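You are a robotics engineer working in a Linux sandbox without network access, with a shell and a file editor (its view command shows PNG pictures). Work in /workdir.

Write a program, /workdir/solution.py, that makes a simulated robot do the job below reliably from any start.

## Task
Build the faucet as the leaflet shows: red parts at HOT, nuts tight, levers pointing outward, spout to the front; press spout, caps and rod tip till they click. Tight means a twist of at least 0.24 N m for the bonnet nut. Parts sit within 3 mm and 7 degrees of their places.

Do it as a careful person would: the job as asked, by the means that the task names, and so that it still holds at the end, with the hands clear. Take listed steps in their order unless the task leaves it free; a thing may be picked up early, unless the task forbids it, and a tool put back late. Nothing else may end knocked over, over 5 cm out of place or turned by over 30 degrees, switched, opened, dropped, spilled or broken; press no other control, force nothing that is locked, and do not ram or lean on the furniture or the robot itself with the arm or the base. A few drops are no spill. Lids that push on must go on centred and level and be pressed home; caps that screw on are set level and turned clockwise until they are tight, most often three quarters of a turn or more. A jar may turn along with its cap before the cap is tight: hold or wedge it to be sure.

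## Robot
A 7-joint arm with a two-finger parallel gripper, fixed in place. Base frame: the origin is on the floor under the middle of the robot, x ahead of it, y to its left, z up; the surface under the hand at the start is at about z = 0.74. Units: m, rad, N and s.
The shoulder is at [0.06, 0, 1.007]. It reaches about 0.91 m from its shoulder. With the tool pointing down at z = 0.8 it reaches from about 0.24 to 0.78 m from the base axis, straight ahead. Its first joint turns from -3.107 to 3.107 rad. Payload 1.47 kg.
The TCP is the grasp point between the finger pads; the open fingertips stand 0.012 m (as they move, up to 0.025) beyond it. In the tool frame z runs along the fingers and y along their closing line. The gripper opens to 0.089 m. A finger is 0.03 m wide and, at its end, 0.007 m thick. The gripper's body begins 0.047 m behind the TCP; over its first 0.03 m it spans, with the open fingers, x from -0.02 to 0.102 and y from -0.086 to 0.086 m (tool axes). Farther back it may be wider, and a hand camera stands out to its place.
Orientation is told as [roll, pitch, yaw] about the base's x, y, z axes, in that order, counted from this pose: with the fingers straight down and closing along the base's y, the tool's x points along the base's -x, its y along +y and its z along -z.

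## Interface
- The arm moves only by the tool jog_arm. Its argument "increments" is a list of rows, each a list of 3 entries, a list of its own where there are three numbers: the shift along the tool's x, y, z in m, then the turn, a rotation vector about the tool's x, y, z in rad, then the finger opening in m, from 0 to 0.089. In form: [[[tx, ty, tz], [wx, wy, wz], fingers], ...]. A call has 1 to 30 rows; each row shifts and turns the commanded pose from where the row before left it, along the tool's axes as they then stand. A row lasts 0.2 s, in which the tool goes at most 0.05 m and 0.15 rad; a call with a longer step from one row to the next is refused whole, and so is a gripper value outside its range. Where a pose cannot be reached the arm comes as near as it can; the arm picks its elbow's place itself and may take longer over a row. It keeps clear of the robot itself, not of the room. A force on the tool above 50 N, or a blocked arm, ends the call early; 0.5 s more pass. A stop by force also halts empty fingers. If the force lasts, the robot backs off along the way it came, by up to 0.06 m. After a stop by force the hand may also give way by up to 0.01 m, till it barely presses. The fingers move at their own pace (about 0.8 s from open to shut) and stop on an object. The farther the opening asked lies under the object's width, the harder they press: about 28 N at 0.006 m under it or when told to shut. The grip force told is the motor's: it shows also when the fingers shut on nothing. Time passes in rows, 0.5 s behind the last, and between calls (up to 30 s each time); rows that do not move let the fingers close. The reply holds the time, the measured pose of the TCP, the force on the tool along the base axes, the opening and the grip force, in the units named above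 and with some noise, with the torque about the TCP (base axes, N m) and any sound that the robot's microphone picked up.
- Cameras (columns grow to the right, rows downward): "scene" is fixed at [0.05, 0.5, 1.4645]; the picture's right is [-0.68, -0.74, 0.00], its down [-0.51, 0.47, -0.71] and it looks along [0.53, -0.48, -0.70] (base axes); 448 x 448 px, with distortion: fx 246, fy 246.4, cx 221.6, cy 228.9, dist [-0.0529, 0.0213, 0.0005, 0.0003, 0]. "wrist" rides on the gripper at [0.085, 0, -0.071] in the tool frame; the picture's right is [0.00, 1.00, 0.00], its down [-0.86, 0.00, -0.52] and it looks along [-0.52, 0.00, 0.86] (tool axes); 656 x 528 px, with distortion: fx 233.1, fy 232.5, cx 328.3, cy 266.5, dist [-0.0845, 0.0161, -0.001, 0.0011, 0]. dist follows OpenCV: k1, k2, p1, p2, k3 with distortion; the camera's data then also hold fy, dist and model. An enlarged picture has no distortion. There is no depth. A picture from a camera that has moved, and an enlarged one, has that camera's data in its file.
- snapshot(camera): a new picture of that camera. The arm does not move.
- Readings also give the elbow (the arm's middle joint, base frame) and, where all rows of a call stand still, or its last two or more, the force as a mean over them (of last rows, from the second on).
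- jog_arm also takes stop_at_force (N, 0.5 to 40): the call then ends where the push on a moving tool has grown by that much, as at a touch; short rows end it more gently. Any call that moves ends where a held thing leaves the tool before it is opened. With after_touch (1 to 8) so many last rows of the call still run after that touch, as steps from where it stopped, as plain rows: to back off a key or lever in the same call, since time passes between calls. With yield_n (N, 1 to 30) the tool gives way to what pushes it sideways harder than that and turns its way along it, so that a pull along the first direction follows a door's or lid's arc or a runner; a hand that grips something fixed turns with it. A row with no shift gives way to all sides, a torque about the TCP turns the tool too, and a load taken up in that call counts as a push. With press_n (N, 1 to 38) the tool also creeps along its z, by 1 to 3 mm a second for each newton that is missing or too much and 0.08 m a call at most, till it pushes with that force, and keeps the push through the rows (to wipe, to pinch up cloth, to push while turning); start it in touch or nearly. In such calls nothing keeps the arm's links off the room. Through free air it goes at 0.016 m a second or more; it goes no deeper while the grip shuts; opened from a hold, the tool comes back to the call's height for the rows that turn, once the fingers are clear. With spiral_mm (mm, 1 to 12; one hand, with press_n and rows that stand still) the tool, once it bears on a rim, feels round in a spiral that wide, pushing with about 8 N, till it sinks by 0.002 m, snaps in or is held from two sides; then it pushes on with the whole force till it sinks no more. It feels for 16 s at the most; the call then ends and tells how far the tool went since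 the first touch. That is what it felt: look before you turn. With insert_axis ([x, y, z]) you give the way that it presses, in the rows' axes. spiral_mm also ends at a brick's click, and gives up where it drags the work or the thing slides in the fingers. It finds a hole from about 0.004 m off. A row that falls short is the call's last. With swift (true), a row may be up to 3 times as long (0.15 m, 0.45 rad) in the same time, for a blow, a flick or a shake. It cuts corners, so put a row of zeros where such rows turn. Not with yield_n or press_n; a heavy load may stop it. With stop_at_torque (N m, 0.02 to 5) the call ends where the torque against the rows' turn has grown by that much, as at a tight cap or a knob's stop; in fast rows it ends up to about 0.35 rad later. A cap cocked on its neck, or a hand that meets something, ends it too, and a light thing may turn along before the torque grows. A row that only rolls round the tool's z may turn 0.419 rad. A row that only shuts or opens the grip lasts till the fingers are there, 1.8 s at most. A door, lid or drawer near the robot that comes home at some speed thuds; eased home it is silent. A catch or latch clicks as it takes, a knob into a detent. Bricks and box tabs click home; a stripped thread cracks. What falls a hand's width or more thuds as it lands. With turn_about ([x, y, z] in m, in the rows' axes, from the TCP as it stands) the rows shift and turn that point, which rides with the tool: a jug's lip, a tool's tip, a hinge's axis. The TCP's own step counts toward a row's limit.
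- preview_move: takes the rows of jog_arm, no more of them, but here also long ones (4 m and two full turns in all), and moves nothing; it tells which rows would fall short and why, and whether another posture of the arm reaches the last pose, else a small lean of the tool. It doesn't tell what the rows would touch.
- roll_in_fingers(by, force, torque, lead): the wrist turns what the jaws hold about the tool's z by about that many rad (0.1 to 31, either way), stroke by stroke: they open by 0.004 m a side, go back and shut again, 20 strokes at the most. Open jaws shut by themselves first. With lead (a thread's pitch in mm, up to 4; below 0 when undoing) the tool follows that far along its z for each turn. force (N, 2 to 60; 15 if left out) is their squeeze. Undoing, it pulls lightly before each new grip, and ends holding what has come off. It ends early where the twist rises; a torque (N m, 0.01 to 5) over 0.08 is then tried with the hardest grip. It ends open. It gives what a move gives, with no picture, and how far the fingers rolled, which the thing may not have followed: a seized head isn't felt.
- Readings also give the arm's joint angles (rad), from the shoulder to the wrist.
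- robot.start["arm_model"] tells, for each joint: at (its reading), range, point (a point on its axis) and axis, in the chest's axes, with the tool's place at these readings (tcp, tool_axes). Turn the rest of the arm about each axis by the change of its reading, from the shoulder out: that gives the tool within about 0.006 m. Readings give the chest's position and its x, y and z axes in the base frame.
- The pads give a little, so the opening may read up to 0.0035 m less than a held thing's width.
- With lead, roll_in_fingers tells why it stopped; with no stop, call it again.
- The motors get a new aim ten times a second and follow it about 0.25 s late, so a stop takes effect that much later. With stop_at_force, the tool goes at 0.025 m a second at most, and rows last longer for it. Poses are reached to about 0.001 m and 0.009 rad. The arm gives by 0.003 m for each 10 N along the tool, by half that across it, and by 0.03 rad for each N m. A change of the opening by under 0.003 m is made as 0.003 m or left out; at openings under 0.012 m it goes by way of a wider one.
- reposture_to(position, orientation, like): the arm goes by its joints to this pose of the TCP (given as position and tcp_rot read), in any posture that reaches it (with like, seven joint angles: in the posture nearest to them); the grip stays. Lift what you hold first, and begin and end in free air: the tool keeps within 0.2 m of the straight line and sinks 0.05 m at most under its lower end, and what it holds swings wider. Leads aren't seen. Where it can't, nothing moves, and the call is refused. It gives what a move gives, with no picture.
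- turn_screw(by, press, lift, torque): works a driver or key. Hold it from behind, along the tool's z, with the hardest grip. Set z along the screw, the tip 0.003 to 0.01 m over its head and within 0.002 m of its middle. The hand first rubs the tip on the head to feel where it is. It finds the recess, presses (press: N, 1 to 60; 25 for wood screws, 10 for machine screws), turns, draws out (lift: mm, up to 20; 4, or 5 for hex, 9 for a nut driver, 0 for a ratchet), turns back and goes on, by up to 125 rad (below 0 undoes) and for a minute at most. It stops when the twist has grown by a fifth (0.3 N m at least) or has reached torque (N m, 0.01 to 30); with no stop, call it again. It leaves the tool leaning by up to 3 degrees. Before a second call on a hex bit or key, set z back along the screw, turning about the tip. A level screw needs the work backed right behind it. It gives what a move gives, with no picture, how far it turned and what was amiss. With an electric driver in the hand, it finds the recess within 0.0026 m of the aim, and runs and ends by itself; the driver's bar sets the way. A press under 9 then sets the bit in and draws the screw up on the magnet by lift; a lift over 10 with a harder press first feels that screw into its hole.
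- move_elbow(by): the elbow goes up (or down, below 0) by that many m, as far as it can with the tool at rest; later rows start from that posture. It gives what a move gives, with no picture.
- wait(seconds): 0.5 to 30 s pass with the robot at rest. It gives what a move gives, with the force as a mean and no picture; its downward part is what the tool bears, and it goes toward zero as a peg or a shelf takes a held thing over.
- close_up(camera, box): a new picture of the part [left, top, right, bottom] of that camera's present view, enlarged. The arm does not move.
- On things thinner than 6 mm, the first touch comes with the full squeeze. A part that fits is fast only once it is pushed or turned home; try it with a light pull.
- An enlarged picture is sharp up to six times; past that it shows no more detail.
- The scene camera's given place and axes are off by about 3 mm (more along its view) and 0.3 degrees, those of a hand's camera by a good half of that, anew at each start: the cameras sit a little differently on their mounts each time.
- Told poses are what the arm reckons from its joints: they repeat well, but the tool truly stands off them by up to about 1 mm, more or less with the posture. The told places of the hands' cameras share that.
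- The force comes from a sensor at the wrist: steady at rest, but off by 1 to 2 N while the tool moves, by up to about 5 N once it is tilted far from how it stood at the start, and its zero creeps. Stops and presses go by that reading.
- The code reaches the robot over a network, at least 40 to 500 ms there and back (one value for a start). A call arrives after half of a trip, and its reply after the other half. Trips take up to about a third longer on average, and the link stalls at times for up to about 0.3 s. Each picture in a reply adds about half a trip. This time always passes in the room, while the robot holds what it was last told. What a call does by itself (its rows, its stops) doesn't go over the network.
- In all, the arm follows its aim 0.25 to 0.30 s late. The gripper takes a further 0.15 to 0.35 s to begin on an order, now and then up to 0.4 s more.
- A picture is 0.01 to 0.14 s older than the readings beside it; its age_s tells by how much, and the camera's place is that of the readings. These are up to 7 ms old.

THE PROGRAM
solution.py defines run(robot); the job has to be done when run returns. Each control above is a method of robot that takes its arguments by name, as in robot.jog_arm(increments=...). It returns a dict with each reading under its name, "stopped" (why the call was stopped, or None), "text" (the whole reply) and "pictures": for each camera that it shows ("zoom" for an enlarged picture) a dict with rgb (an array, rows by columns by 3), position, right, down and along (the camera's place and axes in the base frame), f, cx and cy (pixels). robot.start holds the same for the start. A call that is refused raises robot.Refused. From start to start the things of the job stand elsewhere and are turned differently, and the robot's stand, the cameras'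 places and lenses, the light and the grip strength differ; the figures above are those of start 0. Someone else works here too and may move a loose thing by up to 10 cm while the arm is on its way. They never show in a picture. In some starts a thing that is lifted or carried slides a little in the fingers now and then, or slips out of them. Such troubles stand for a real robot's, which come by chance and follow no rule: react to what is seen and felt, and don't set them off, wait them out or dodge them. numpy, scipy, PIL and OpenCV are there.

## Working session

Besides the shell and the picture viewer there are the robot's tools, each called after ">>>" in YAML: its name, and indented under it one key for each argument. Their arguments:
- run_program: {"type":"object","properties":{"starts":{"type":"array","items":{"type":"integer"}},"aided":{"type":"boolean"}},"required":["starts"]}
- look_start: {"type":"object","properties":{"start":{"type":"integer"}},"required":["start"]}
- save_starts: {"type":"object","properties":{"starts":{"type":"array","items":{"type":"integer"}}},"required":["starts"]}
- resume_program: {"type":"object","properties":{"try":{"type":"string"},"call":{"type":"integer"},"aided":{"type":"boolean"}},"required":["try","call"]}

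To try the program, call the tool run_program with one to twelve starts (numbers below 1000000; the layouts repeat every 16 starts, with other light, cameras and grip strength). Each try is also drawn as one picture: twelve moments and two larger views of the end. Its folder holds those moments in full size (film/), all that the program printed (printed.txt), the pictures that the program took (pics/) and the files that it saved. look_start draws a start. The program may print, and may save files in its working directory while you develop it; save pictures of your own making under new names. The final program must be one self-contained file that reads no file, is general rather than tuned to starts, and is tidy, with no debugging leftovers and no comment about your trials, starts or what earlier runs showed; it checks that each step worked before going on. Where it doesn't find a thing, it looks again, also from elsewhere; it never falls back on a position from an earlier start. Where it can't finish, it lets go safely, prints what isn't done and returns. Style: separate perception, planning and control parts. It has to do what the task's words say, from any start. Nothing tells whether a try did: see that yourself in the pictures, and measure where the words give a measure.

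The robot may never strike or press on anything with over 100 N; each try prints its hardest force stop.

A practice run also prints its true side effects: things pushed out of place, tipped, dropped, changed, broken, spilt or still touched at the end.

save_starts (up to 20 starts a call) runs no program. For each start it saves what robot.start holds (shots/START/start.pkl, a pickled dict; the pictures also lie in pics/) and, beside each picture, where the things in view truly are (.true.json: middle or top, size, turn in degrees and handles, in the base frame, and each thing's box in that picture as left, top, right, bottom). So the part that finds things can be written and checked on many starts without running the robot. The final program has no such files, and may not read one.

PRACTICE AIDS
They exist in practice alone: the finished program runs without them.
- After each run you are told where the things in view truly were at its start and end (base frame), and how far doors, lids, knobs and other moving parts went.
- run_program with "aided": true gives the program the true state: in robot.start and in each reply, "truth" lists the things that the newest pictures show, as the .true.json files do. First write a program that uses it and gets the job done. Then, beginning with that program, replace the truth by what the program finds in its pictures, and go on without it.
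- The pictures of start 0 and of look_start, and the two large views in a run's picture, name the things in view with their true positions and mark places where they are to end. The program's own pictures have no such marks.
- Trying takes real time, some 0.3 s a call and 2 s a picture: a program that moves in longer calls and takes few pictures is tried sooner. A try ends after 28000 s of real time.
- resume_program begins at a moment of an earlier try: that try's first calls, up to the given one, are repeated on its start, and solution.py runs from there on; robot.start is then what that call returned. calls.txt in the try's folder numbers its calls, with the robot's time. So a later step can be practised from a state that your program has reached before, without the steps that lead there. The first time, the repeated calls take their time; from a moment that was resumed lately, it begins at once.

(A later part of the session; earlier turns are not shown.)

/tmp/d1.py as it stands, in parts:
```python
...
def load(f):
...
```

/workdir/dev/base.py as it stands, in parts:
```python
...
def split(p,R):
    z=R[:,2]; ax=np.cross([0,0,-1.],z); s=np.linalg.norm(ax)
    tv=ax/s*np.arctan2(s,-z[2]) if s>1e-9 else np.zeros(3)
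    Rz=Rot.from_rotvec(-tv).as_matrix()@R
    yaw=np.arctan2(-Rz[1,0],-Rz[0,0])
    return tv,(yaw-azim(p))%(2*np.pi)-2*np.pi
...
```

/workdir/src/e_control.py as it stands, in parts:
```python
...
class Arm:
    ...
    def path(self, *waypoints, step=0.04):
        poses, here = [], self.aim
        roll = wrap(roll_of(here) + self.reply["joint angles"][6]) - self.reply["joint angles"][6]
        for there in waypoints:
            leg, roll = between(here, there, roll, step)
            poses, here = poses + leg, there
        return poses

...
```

View /workdir/runs/038_start57/film.png

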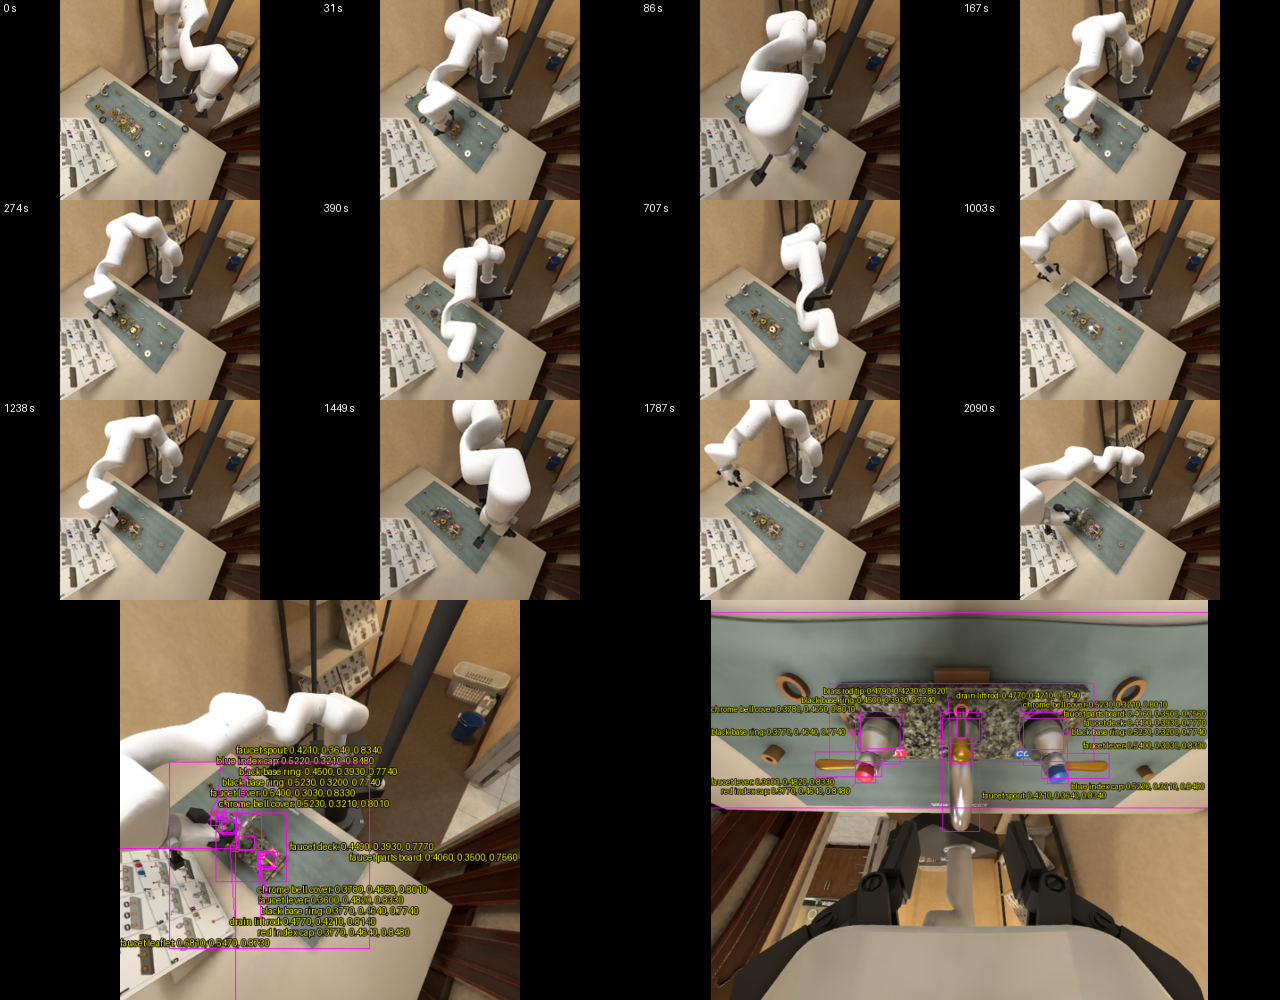

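```bash
cd /workdir; ls runs/038_start57/pics | wc -l; ls runs/038_start57/pics | tail -8; tail -3 runs/038_start57/calls.txt; head -3 runs/038_start57/calls.txt
```

```text
434
853_zoom.json
853_zoom.png
855_zoom.json
855_zoom.png
856_zoom.json
856_zoom.png
869_zoom.json
869_zoom.png
808 2086.9 s jog_arm
809 2087.3 s close_up
810 2089.7 s jog_arm
1 0.2 s snapshot
2 1.0 s snapshot
3 6.4 s jog_arm
```

```bash
cd /workdir; python3 - <<'EOF'
import glob,json,cv2,numpy as np,os
fs=sorted(glob.glob('runs/038_start57/pics/*_zoom.png'),key=lambda f:int(os.path.basename(f).split('_')[0]))
print(len(fs))
sel=[]
for f in fs[-112:]:
    z=json.load(open(f[:-4]+'.json'))
    if z['position'][2]<1.03: sel.append(f)
print(len(sel)); sel=sel[-63:]
ims=[]
for f in sel:
    im=cv2.resize(cv2.imread(f),(200,161),interpolation=cv2.INTER_AREA); cv2.putText(im,os.path.basename(f)[:3],(2,14),0,.5,(0,255,255),1); ims.append(im)
while len(ims)%9: ims.append(ims[0]*0)
cv2.imwrite('/tmp/a.png',np.vstack([np.hstack(ims[k:k+9]) for k in range(0,len(ims),9)]))
EOF
```

```text
210
84
```

View /tmp/a.png

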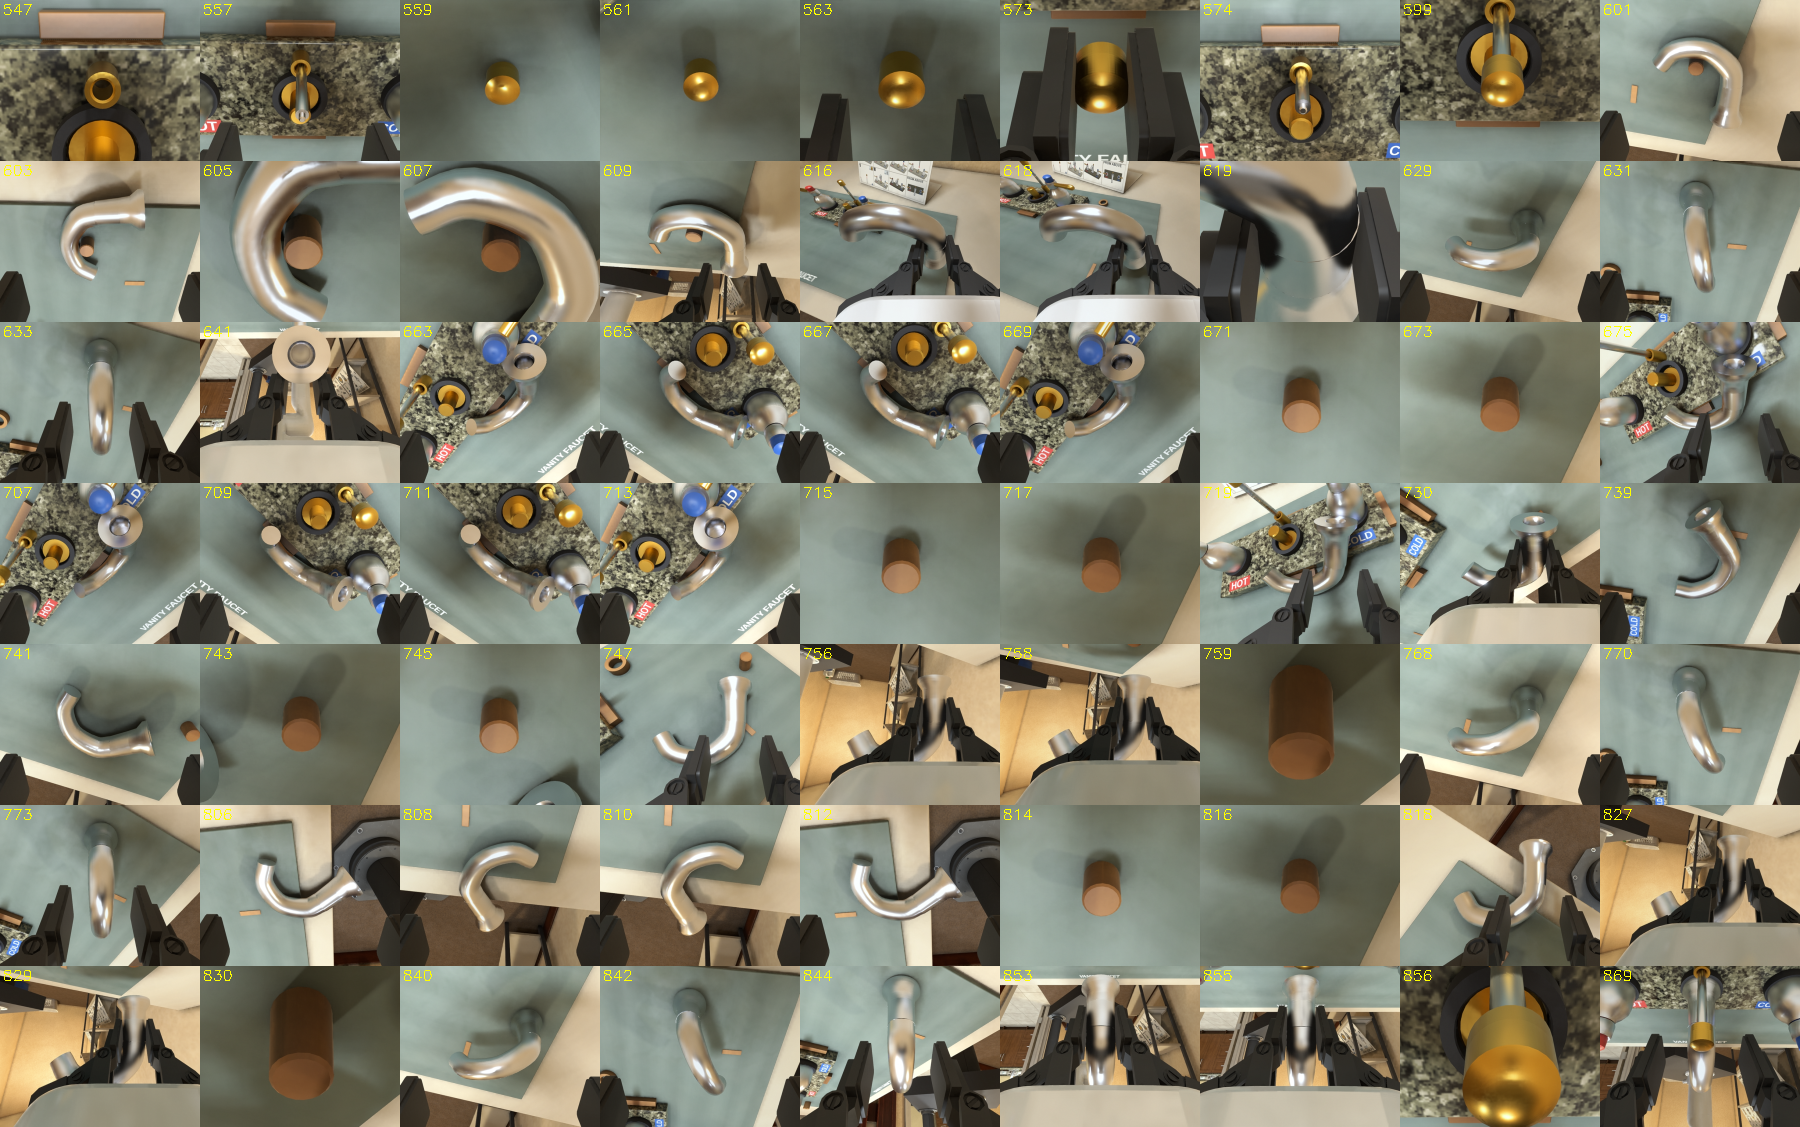

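```bash
cd /workdir; wc -l src/*.py solution.py; cat src/f_job.py
```

```text
   182 src/a_geometry.py
   101 src/a_models.py
   193 src/b_vision.py
   213 src/c_perception.py
   207 src/c_search.py
   356 src/d_planning.py
   163 src/e_control.py
   612 src/f_job.py
  2027 solution.py
  4054 total


# ======================================================================================================
# The job: keeping track of the bench
# ======================================================================================================

class Bench:
    """Knows where everything is, and moves the camera about to find out."""

    def __init__(self, robot):
        self.robot, self.arm = robot, Arm(robot)
        self.eye = Eye(robot, self.arm)
        self.mat = self.deck = self.boards = self.valves = None
        self.parts, self.fixtures = [], []
        self.leads = {}  # for each kind, the runners-up of the last search
        self.decoys = []  # kinds and places that looked right from afar but not from near
        self.shunned = []  # hand poses with which the present step has been tried
        self.toppled = {KINDS["spout"]}  # kinds of which a part may be lying

    def things(self, but=None):
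        return self.fixtures + [(part.kind.mesh, part.pose) for part in self.parts if part is not but]

    def obstacles(self, but=None):
        return Obstacles(self.mat, self.deck, self.boards, self.things(but))

    def loose(self, kind):
        return [part for part in self.parts if part.kind is kind and not part.seated]

    def missing(self, kind):
        return kind.count - sum(part.kind is kind for part in self.parts)

    def place_deck(self, deck):
        self.deck, self.fixtures = deck, [(mesh, deck @ place) for mesh, place in FITTINGS.values()]

    def go(self, goal, part=None, sweep=0.0):
        """Takes the hand to the goal, over the things on the way. With a part it stays high above the goal."""
        def travel():
            way = plan_way(self.obstacles(part), arm.aim, goal, arm.opening, sweep)
            arm.move(*way[:2] if part else way, step=0.025 if part else 0.04)

        arm = self.arm
        if arm.wound_up and not part:
            arm.unwind()
        try:
            travel()
        except FellShort:
            if part and arm.reply["stopped"]:
                raise
            arm.unwind()
            travel()

    def see(self, mesh, pose, margin=0.012, but=None):
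        """A picture of a thing from where the hand is now."""
        point = pose(mesh.centre)
        around = [(m, p) for m, p in self.things(but) if m is not mesh and np.linalg.norm(p(m.centre) - point) < 0.13]
        slab = [(SLAB, self.deck)] if point[2] < self.deck.t[2] + SLAB_TOP else []
        return self.eye.look(point, mesh.radius + margin, around + slab)

    def approach(self, point, radius, distance, roll, slant=0.55):
        """Brings the camera to where it sees a ball around the point."""
        hand = plan_view(self.obstacles(), self.eye.mount, self.arm.opening, point, radius, distance, roll, slant)
        if hand is None:
            raise FellShort("there is no place to look from")
        self.go(hand)

    def find_deck(self):
        """Finds the mat, the deck and the leaflet's board, first with the scene's camera, then from above."""
        scene = View.of(self.robot.snapshot(camera="scene")["pictures"]["scene"])
        mat = find_mat(scene, TABLE_HEIGHT + MAT_THICKNESS)
        here = azimuth(mat.frame.t if mat else self.arm.pose.t)
        for heading in here + np.array([0, 0.3, -0.3, 0.7, -0.7, -1.2, -1.7]):
            self.arm.move(self.arm.aim.shifted(Z * max(1.06 - self.arm.aim.t[2], 0)), lookout(heading))
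            wide = self.eye.wide()
            self.mat = find_mat(wide, TABLE_HEIGHT + MAT_THICKNESS)
            rough = self.mat and find_slab(wide, self.mat)
            if rough:
                view = self.eye.look(rough.t, 0.15)
                deck, score = fit_deck(view, rough)
                self.valves = red_side(view, deck)
                if score > 0.3 and self.valves:
                    self.boards = find_board([scene, wide], deck)
                    return self.place_deck(deck)
        raise Trouble("the deck is not in sight")

    def touch_deck(self):
        """The height of the deck's foot, felt with the shut fingers on its top."""
        arm = self.arm
        arm.opening = 0.0
        spot = self.deck([0, 0.05, SLAB_TOP + fingertips(0)])
        hand = hand_pose(spot + Z * 8 * MM, wrap(self.deck.yaw - azimuth(spot)))
        self.go(hand)
        arm.settle(hand)
        if arm.feel(hand.shifted(-Z * 20 * MM), force=2.5, step=0.8 * MM):
            raise Trouble("the deck is not where it was seen")
        height = arm.pose.t[2] - fingertips(0) - SLAB_TOP
        arm.move(hand.shifted(Z * 0.04))
        arm.opening = WIDEST
        return height

    def calibrate(self):
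        """Looks at the deck's fittings from all sides to learn how the camera sits on the hand."""
        height, sightings = self.touch_deck(), []
        plan = [("left", 0.18, -1.6, 0.6), ("left", 0.18, 0, 0.6), ("left", 0.18, 1.6, 0.6), ("stub", 0.3, 1.9, 0.3),
                ("stub", 0.18, 0.5, 0.6), ("stub", 0.3, -1.9, 0.5), ("right", 0.18, -1.6, 0.6),
                ("right", 0.18, 0, 0.6), ("right", 0.18, 1.6, 0.6)]
        for name, distance, roll, slant in plan:
            mesh, place = FITTINGS[name]
            pose = self.deck @ place
            try:
                self.approach(pose(mesh.centre), mesh.radius, distance, roll, slant)
            except FellShort:
                continue
            view = self.see(mesh, pose, margin=0.008)
            pose = search([view.coarse(pose.t, 0.5 * MM)], mesh, [pose], disc(0.01, 0.7 * MM))[0][1]
            pose, score = refine([view], mesh, pose, [0.005, 0.005, 0.005, 0, 0, 0], reaches=(10, 5, 3, 3))
            if score > 0.55:
                sightings.append((self.arm.pose, place(mesh.centre), view.camera.inverse()(pose(mesh.centre))))
        if len(sightings) < 5:
            raise Trouble("the deck's fittings do not show clearly")
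        self.eye.mount, deck = calibrate(sightings, self.eye.mount, self.deck, height)
        self.place_deck(deck)
        self.mat.frame.t[2] = deck.t[2]

    def overview(self, point, roll=0.0):
        self.arm.opening = WIDEST
        self.approach(point, 0.165, 0.4, wrap(self.deck.yaw - azimuth(point)) + roll, 0.35)
        return self.eye.look(point, 0.165)

    def rivals(self, part):
        """The things in whose place a part cannot be."""
        return [thing for thing in self.things(part) if not part.kind.holder or thing[0] is not part.kind.holder.mesh]

    def plausible(self, part):
        return self.mat.over_table(part.centre) and not part.overlaps(self.rivals(part)) and not any(
            kind is part.kind and np.linalg.norm(part.centre - at) < 0.015 for kind, at in self.decoys)

    def reject(self, part):
        self.parts = [other for other in self.parts if other is not part]
        self.decoys.append((part.kind, part.centre))

    def spot(self, views, spots, kinds):
        """Adds the missing parts that the pictures show at the spots."""
        spots = spots[self.mat.over_table(spots)]
        for kind in filter(self.missing, kinds):
            known, fallen = self.rivals(Part(kind, Pose())), kind in self.toppled and kind.falls
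            found = [part for tilts in ([(0,), kind.falls] if fallen else [(0,)])
                     for part in find_parts(views, kind, self.mat, spots, known, tilts)]
            self.leads[kind] = []
            for part in sorted(found, key=lambda part: -part.score):
                if self.missing(kind) and part.score > 0.42 and self.plausible(part):
                    part.sure = part.score > 0.65 and not fallen
                    self.parts.append(part)
                    self.note_holder(part)
                elif part.score > 0.33:
                    self.leads[kind].append(part)

    def note_holder(self, part):
        """A tall part that stands has its holder under it."""
        holder = part.kind.holder
        if holder and part.pose.tilt < 0.15 and part.sure and part.pose.t[2] < self.deck.t[2] + 0.01:
            beneath = [other for other in self.loose(holder) if np.linalg.norm(other.pose.t - part.pose.t) < 0.01]
            if beneath or self.missing(holder):
                self.parts = [other for other in self.parts if other not in beneath]
                self.parts.append(Part(holder, upright([*part.pose.t[:2], self.deck.t[2]]), sure=True))

    def survey(self, kinds, roll=0.0, reach=0.0):
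        """Looks over the whole mat and the table around it, as far as `reach` more than usual."""
        (depth, length), frame, views = self.mat.half, self.mat.frame, []
        for x, y in ((-1, -1), (1, -1), (1, 0), (-1, 0), (-1, 1), (1, 1)):
            middle = frame([x * (depth * 0.6 + reach / 2), y * (length * 0.82 + reach), 0])
            with suppress(FellShort):
                views.append(self.overview(middle, roll))
        if not views:
            raise Trouble("the arm cannot look over the mat")
        if self.mat.table_tint is None:
            self.mat = trim_mat(views, self.mat, self.deck)
        xs = np.arange(-depth - TABLE_FRONT, depth + 0.035 + reach, 5 * MM)
        ys = np.arange(-length - 0.08 - reach, length + 0.08 + reach, 5 * MM)
        self.spot(views, grid(self.mat.frame, xs, ys).reshape(-1, 3), kinds)

    def verify(self, kind):
        """Takes a close look at doubtful parts of a kind, then at the leads. Returns whether all are known."""
        for part in self.loose(kind):
            if not part.sure:
                self.locate(part)
        for lead in itertools.islice(filter(self.plausible, self.leads.pop(kind, [])), 5):
            if self.missing(kind):
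                self.parts.append(lead)
                self.locate(lead)
        return not self.missing(kind)

    def look_for(self, kind, point=None):
        """Looks for the missing parts of a kind, first around the point, then everywhere."""
        for roll in (0, 1.3) if point is not None else ():
            if self.verify(kind):
                return
            point = np.array([*point[:2], self.deck.t[2]])
            self.spot([self.overview(point, roll)], point + disc(0.14, 5 * MM), [kind])
        for roll, reach in ((0.7, 0), (-0.7, 0.08), (0, 0.16)):
            if self.verify(kind):
                return
            self.toppled.add(kind)
            self.survey([kind], roll, reach)
        if not self.verify(kind):
            self.decoys.clear()

    def take_stock(self):
        """Finds all loose parts anew, and makes sure of the tall ones first."""
        self.parts = [part for part in self.parts if part.seated or part.kind.name not in KINDS]
        self.survey(KINDS.values())
        for kind in sorted(KINDS.values(), key=lambda kind: -kind.mesh.radius):
            self.look_for(kind)
        for spout in self.loose(KINDS["spout"]):
            self.look_for(PEG, spout.centre)

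    def prepare(self):
        """Finds the deck, calibrates the camera on it and takes stock of the parts."""
        for _ in range(3):
            try:
                self.find_deck()
                self.calibrate()
                return self.take_stock()
            except Trouble as trouble:
                print(f"Looking again: {trouble}")
        raise Trouble("the bench cannot be made out")

    def close_views(self, mesh, pose, but=None):
        """Pictures of a thing from two sides."""
        views, self.arm.opening = [], WIDEST
        for roll in (0.9, -0.9) if roll_of(self.arm.aim) > 0 else (-0.9, 0.9):
            self.approach(pose(mesh.centre), mesh.radius, 0.19 + 0.7 * mesh.radius, roll)
            views.append(self.see(mesh, pose, margin=0.016, but=but))
        return views

    def locate(self, part):
        """Measures a loose part. If it is not there, forgets it and returns False."""
        kind, pose, score = part.kind, part.pose, 0.0
        with suppress(FellShort):
            views = self.close_views(kind.mesh, part.pose)
            pose, score = fit_loose(views, kind, part.pose, self.mat, self.rivals(part), kind in self.toppled)
        if score < (0.48 if pose.tilt > 1 else 0.36 if kind.colour == "dark" else 0.43):
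            self.reject(part)
            return False
        part.pose, part.sure = pose, True
        self.note_holder(part)
        return True


# ======================================================================================================
# The job: the leaflet's steps
# ======================================================================================================

@dataclass
class Step:
    """A part and its place: the fitting, its foot's height over the mat in mm, and its headings on the deck."""
    kind: str
    fitting: str
    height: float
    headings: tuple = (0,)
    finish: str = None
    sinks: float = 0  # how far it goes down when it is screwed or pressed home
    catches: float = 4  # how far over its place it stops, at the least, when it misses its way

    def __str__(self):
        return f"{self.kind} ({self.fitting})"


def leaflet(hot, cold):
    """The steps in their order, given which valve is the hot one and which the cold."""
    outward = {"left": (90,), "right": (-90,)}
    return [*(Step("ring", fitting, 20) for fitting in (hot, "stub", cold)),
            Step("red cartridge", hot, 24, (90, -90)), Step("blue cartridge", cold, 24, (90, -90)),
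            *(Step("nut", valve, 40.9, finish="screw", sinks=4.7) for valve in (hot, cold)),
            *(Step("bell", valve, 30, catches=6) for valve in (hot, cold)),
            *(Step("lever", valve, 76, outward[valve], catches=8) for valve in (hot, cold)),
            Step("red cap", hot, 93.5, finish="push", sinks=1.5, catches=3.5),
            Step("blue cap", cold, 93.5, finish="push", sinks=1.5, catches=3.5),
            Step("rod", "guide", 20, catches=10),
            Step("tip", "guide", 106.6, finish="push", sinks=1.6, catches=3),
            Step("spout", "stub", 31.5, (180,), finish="press", sinks=1.5, catches=8)]


class Handler:
    """Takes one part, carries it and sets it down."""
    NUDGES = [(0, 0, 0), (0.8, 0, 0), (-0.8, 0, 0), (0, 0.7, 0), (0, -0.7, 0), (0, 0, 4), (0, 0, -4), (1.6, 0, 0),
              (-1.6, 0, 0), (0.8, 0.8, 0), (-0.8, -0.8, 0), (0.8, -0.8, 0), (-0.8, 0.8, 0)]

    def __init__(self, bench, part):
        self.bench, self.arm, self.part, self.kind = bench, bench.arm, part, part.kind
        self.held = None  # the part's pose in the tool's frame

    def take(self, transfer):
        """Grips the part and lifts it."""
        bench, arm, part, kind = self.bench, self.arm, self.part, self.kind
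        hand = part.pose @ transfer.grip
        back = fingertips(transfer.opening) - transfer.grip.inverse()(kind.mesh.vertices)[:, 2].min() + 0.018
        arm.opening = transfer.opening
< truncated lines 309-320 >
...     if not arm.grip(kind.width * MM):
            raise Trouble(f"the fingers missed the {kind.name}")
        held = arm.pose.inverse() @ part.pose
        self.held = held.shifted(-Y * held([0, 0, kind.band[0] * MM])[1])
        arm.move(arm.aim.shifted(Z * 0.03), step=0.01)

    @property
    def sweep(self):
        """How far below the TCP the part would reach if it swung between the pads."""
        return np.linalg.norm(self.held(self.kind.mesh.vertices), axis=1).max()

    def stayed_put(self):
        """Measures how the part sits in the fingers. Returns whether that is about as it was."""
        mesh, hand, before = self.kind.mesh, self.arm.pose, self.held
        view = self.bench.eye.look((hand @ before)(mesh.centre), mesh.radius + 0.008)
        held, score = fit_in_hand(view, self.kind, hand, before)
        if score < 0.33:
            raise Trouble(f"the {self.kind.name} does not show where it should be in the fingers")
        self.held, self.part.pose = held, hand @ held
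        return np.linalg.norm(held.t - before.t) < 2.5 * MM and np.trace(held.R.T @ before.R) > 2.995

    def carry(self, seats, entry):
        """Carries the part to beside and above the best of the seats, from where the camera sees both.
        Returns that seat and the opening to let go with."""
        arm, obstacles = self.arm, self.bench.obstacles(self.part)
        for _ in range(5):
            plan = plan_seat(obstacles, self.kind, self.held.inverse(), seats)
            if plan is None:
                break
            seat, hand = plan[0], plan[0] @ self.held.inverse()
            aside = -0.035 * unit((hand.R[:, 0] + hand.R[:, 1] * (self.kind.mesh is LEVER) * 0.5) * [1, 1, 0])
            hover = max(entry + 0.02, obstacles.top_along(seat.t, seat.t + aside, 0.028) - seat.t[2] + 0.01)
            goal = hand.shifted(aside + Z * hover)
            if not arm.near(goal, 0.05) or self.part.pose.t[2] < seat.t[2] + hover - 0.01:
                self.bench.go(goal, self.part, self.sweep)
                if self.kind.heavy and not self.stayed_put():
                    continue
            arrived = arm.lower(goal)
            if self.stayed_put() and arrived:
                return plan
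        raise Trouble(f"the {self.kind.name} is held badly")

    def insert(self, seats, mesh, pose, slack=4 * MM):
        """Lowers the part onto or into a post, to within `slack` of a seat. Returns the opening to let go with."""
        arm, part = self.arm, self.part
        entry = pose(mesh.vertices)[:, 2].max() - seats[0].t[2]
        for nudges in (self.NUDGES[:7], self.NUDGES):
            seat, opening = self.carry(seats, entry)
            seen, score = fit_nearby(self.bench.see(mesh, pose, margin=0.004), mesh, pose)
            seat = seat.shifted((seen(mesh.centre) - pose(mesh.centre)) * [1, 1, 0] * (score > 0.35))
            above = seat.shifted(Z * (part.pose.t[2] - seat.t[2])) @ self.held.inverse()
            arm.move(above)
            height, across = entry, upright([0, 0, 0], np.arctan2(*above.R[1::-1, 0]))
            for x, y, twist in nudges:
                if twist and not self.kind.sides:
                    continue
                hand = seat.shifted(across([x * MM, y * MM, 0])).turned(Z * twist * DEG) @ self.held.inverse()
                arm.settle(hand.shifted(Z * (height + 3 * MM)), self.held.t)
                arm.feel(hand.shifted(-Z * 2 * MM), step=2.5 * MM if height > 0.02 else 1.5 * MM)
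                part.pose = arm.pose @ self.held
                height = part.pose.t[2] - seat.t[2]
                if height < slack:
                    return opening
                arm.move(arm.aim.shifted(Z * 3 * MM))
            arm.move(above, step=0.01)
            part.pose = arm.pose @ self.held
        raise Trouble(f"the {self.kind.name} does not go down")

    def let_go(self, opening):
        self.arm.set_fingers(opening)
        self.arm.move(self.arm.aim.shifted(-self.arm.aim.axis * 0.045), step=0.015)

    def rests(self):
        """Poses in which the part can be left for a while: on or in its holder, or on a free spot of the mat."""
        kind, holder, spot = self.kind, self.free_holder(), free_spot(self.bench.obstacles(self.part))
        rests = [pose.shifted(spot) for pose in attitudes(kind, [tilt for tilt in kind.falls if tilt < 100])[::2]]
        for yaw in np.arange(0, 360, 15 if kind.sides else 360) * DEG if holder or not kind.holder else ():
            rests.append(upright(holder.pose.t if holder else spot - turn(Z * yaw) @ kind.mesh.centre * [1, 1, 0], yaw))
        return rests

    def free_holder(self):
        """A holder for this part in which no other part stands, or None."""
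        others = [part.pose.t for part in self.bench.parts if part.kind.holder and part is not self.part]
        return next((holder for holder in self.bench.loose(self.kind.holder)
                     if all(np.linalg.norm(holder.pose.t - at) > 0.012 for at in others)), None)

    def put_down(self, rests):
        """Leaves the held part in the best of the rests."""
        bench, arm, holder = self.bench, self.arm, self.free_holder()
        plan = plan_seat(bench.obstacles(self.part), self.kind, self.held.inverse(), rests)
        if plan is None:
            raise Trouble(f"there is no place to put the {self.kind.name} down")
        rests = [rest for rest in rests if abs(rest.tilt - plan[0].tilt) < 0.01]
        if holder and plan[0].tilt < 0.1:
            self.let_go(self.insert(rests, holder.kind.mesh, holder.pose))
        else:
            rest, opening = self.carry(rests, 0.0)
            self.set_down((rest @ self.held.inverse()).shifted(Z * 0.012), opening)

    def set_down(self, hand, opening):
        """Lowers the hand from a pose until it or the part touches the mat, and lets go."""
        self.arm.settle(hand)
        self.arm.feel(hand.shifted(Z * (self.bench.deck.t[2] - hand.t[2])), force=2.5)
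        self.part.pose = self.bench.mat.rest(self.kind.mesh, self.arm.pose @ self.held)
        self.bench.toppled.add(self.kind)
        self.let_go(opening)

    def give_up(self):
        """Gets the part out of the hand without dropping it: at a rest, or else just as it sits in the fingers."""
        bench, arm = self.bench, self.arm
        arm.rise(0.04)
        with suppress(Trouble):
            self.stayed_put()
            self.put_down(releases(self.kind, self.rests()))
        if arm.holding:
            hand = hand_pose(free_spot(bench.obstacles(self.part)) + Z * (self.sweep + 0.03))
            bench.go(hand, self.part, self.sweep)
            self.set_down(hand, arm.width + 12 * MM)

    def shove(self):
        """Shoves a part that the fingers cannot get around."""
        bench, arm = self.bench, self.arm
        plan = plan_shove(bench.obstacles(self.part), self.kind, self.part.pose, bench.shunned)
        if plan is None:
            raise Trouble(f"the hand cannot get at the {self.kind.name}")
        start, end = plan
        arm.opening = 0.0
        bench.shunned.append(start)
        bench.go(start.shifted(Z * 0.05))
        arm.settle(start.shifted(Z * 0.03))
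        if arm.feel(start, step=3 * MM):
            arm.feel(end, force=8, step=3 * MM)
            self.part.pose = self.part.pose.shifted(0.8 * (arm.pose.t - start.t))
        bench.toppled.add(self.kind)
        arm.rise(0.05)

    def take_for(self, seats, located=False):
        """Takes the part in a grip that suits the seats, putting it down in between where that is needed."""
        bench, part = self.bench, self.part
        for _ in range(8):
            if not located and not bench.locate(part):
                raise Trouble(f"the {self.kind.name} is not where it was")
            part.pose, obstacles, located = squared(self.kind, part.pose), bench.obstacles(part), False
            transfer = plan_transfer(obstacles, self.kind, part.pose, seats, bench.shunned)
            if transfer:
                return self.take(transfer)
            if self.free_holder():
                bench.locate(self.free_holder())
            transfer = plan_detour(obstacles, self.kind, part.pose, seats, self.rests(), bench.shunned)
            if transfer:
                self.take(transfer)
                self.put_down(transfer.seats)
            else:
                self.shove()
        raise Trouble(f"the {self.kind.name} does not come to lie well")


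class Fitter:
    """Carries out one step of the leaflet."""

    def __init__(self, bench, step):
        self.bench, self.arm, self.step, self.kind = bench, bench.arm, step, KINDS[step.kind]
        foot = bench.deck @ FITTINGS[step.fitting][1]
        self.seats = [foot @ upright([0, 0, step.height * MM], heading * DEG) for heading in step.headings]
        stems = [(part.kind.mesh, part.pose) for part in bench.parts
                 if part.seated and part.kind.mesh in (CARTRIDGE, ROD) and np.linalg.norm(part.pose.t - foot.t) < 0.03]
        self.post = stems[0] if stems else (FITTINGS[step.fitting][0], foot)
        self.handler, self.placed, self.askew, self.clicks = None, False, False, 0

    @property
    def part(self):
        return self.handler.part

    def nearest_seat(self):
        return max(self.seats, key=lambda seat: np.trace(seat.R.T @ self.part.pose.R))

    def clicked(self):
        return self.arm.clicks > self.clicks

    def place(self):
        """Brings a part to its seat and lets go of it there."""
        bench, arm = self.bench, self.arm
        if not self.askew:
            bench.look_for(self.kind)
            if not bench.loose(self.kind):
                raise Trouble(f"the {self.kind.name} is nowhere to be seen")
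            self.handler = Handler(bench, min(bench.loose(self.kind), key=lambda part: np.linalg.norm(
                part.centre - self.seats[0].t) + part.pose.tilt))
        self.handler.take_for(self.seats, located=self.askew)
        self.clicks = arm.clicks
        opening = self.handler.insert(self.seats, *self.post, slack=0.48 * self.step.catches * MM)
        if self.step.finish in ("push", "press"):
            arm.press(12 if self.step.finish == "push" else 42, self.clicked)
        self.handler.let_go(opening)
        self.part.pose, self.placed = self.nearest_seat(), True

    def screw(self):
        """Screws the nut down until it is tight."""
        arm, kind = self.arm, self.kind
        hand = hand_pose(self.part.pose.t + Z * (kind.band[0] * MM + fingertips(kind.width * MM)))
        arm.opening = (kind.width + 14) * MM
        self.bench.go(hand.shifted(Z * 0.045))
        arm.settle(hand.shifted(Z * 0.02))
        if not arm.feel(hand, step=3 * MM):
            raise Trouble("something is in the way at the nut")
        arm.settle(hand)
        tight = arm.screw(pitch=1.5, torque=0.35)
        self.handler.let_go(arm.opening)
        if not tight:
            raise Trouble("the nut does not come tight")

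    def push(self):
        """Presses the part home with the shut fingertips."""
        arm, points = self.arm, self.kind.mesh.surface
        top = points[np.hypot(*points[:, :2].T) < 4 * MM, 2].max()
        hand = hand_pose(self.part.pose.t + Z * (top + fingertips(0)))
        self.bench.go(hand.shifted(Z * 0.04))
        arm.set_fingers(0)
        arm.settle(hand.shifted(Z * 5 * MM))
        arm.feel(hand.shifted(-Z * 4 * MM), force=3)
        arm.press(42, self.clicked)
        arm.move(hand.shifted(Z * 0.03))
        if not self.clicked():
            raise Trouble(f"the {self.kind.name} does not click")

    def sits(self, pose, low, high):
        """Whether a pose is on the seat's axis, level and rightly turned, and between two heights over it in mm."""
        off = self.nearest_seat().inverse() @ pose
        turned = bool(self.kind.sides) and abs(off.yaw) > 6 * DEG
        return np.hypot(*off.t[:2]) < 2.5 * MM and low < off.t[2] / MM < high and off.tilt < 6.5 * DEG and not turned

    def check(self):
        """Looks whether the part is home: from where the hand is and, if in doubt, from two more sides."""
        mesh, sinks = self.kind.mesh, self.step.sinks
        home = self.nearest_seat().shifted(-Z * sinks * MM)
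        self.arm.set_fingers(0.06)
        views = [self.bench.see(mesh, home)]
        for doubt in (False, True):
            views += self.bench.close_views(mesh, home) if doubt else []
            shifts = np.arange(-2, 12, 0.4)[:, None] * Z * MM
            pose = search([view.coarse(home.t, 0.4 * MM) for view in views], mesh, [home], shifts)[0][1]
            pose, score = refine(views, mesh, pose, [0.4 * MM, 0.4 * MM, 3 * MM, 0.03, 0.03, 0.05])
            if score > 0.5 and self.sits(pose, -sinks - 2.2, -sinks + 2.2):
                self.part.pose, self.part.seated = home.turned(Z * (home.inverse() @ pose).yaw), True
                return
        raise Trouble(f"the {self.kind.name} does not sit right")

    def free_hand(self):
        if self.arm.holding:
            self.handler.give_up()
        else:
            self.arm.back_off()

    def recover(self):
        """Frees the hand after trouble, and finds out where things are now."""
        bench = self.bench
        self.free_hand()
        self.placed = self.askew = False
        if self.handler and self.handler.held:
            bench.toppled.add(self.kind)
            seat = self.nearest_seat()
            pose, score = fit_on_post(bench.close_views(self.kind.mesh, seat.shifted(Z * 0.01)), self.kind, seat)
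            if score > 0.55:
                self.part.pose = pose
                self.placed = self.sits(pose, -self.step.sinks - 2, 2)
                self.askew = not self.placed
                return
        self.handler = None
        bench.take_stock()

    def run(self):
        """Does the step and checks it; after trouble it takes up the step from where things then stand."""
        self.bench.shunned = []
        for attempt in range(7):
            try:
                if attempt:
                    self.recover()
                if not self.placed:
                    self.place()
                if self.step.finish == "screw":
                    self.screw()
                if self.step.finish in ("push", "press") and not self.clicked():
                    self.push()
                return self.check()
            except Trouble as trouble:
                print(f"{self.step}: {trouble}")
        self.free_hand()
        raise Trouble(f"{self.step} failed again and again")


def run(robot):
    """Builds the faucet, or says which steps are left undone."""
    bench, steps = Bench(robot), leaflet("left", "right")
    try:
        bench.prepare()
        steps = leaflet(*bench.valves)
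        while steps:
            Fitter(bench, steps[0]).run()
            steps.pop(0)
        print("The faucet is built.")
    except Trouble as trouble:
        print(f"Stopped: {trouble}. Not done: {', '.join(map(str, steps))}.")
    with suppress(Trouble):
        bench.arm.rise(0.1)
```

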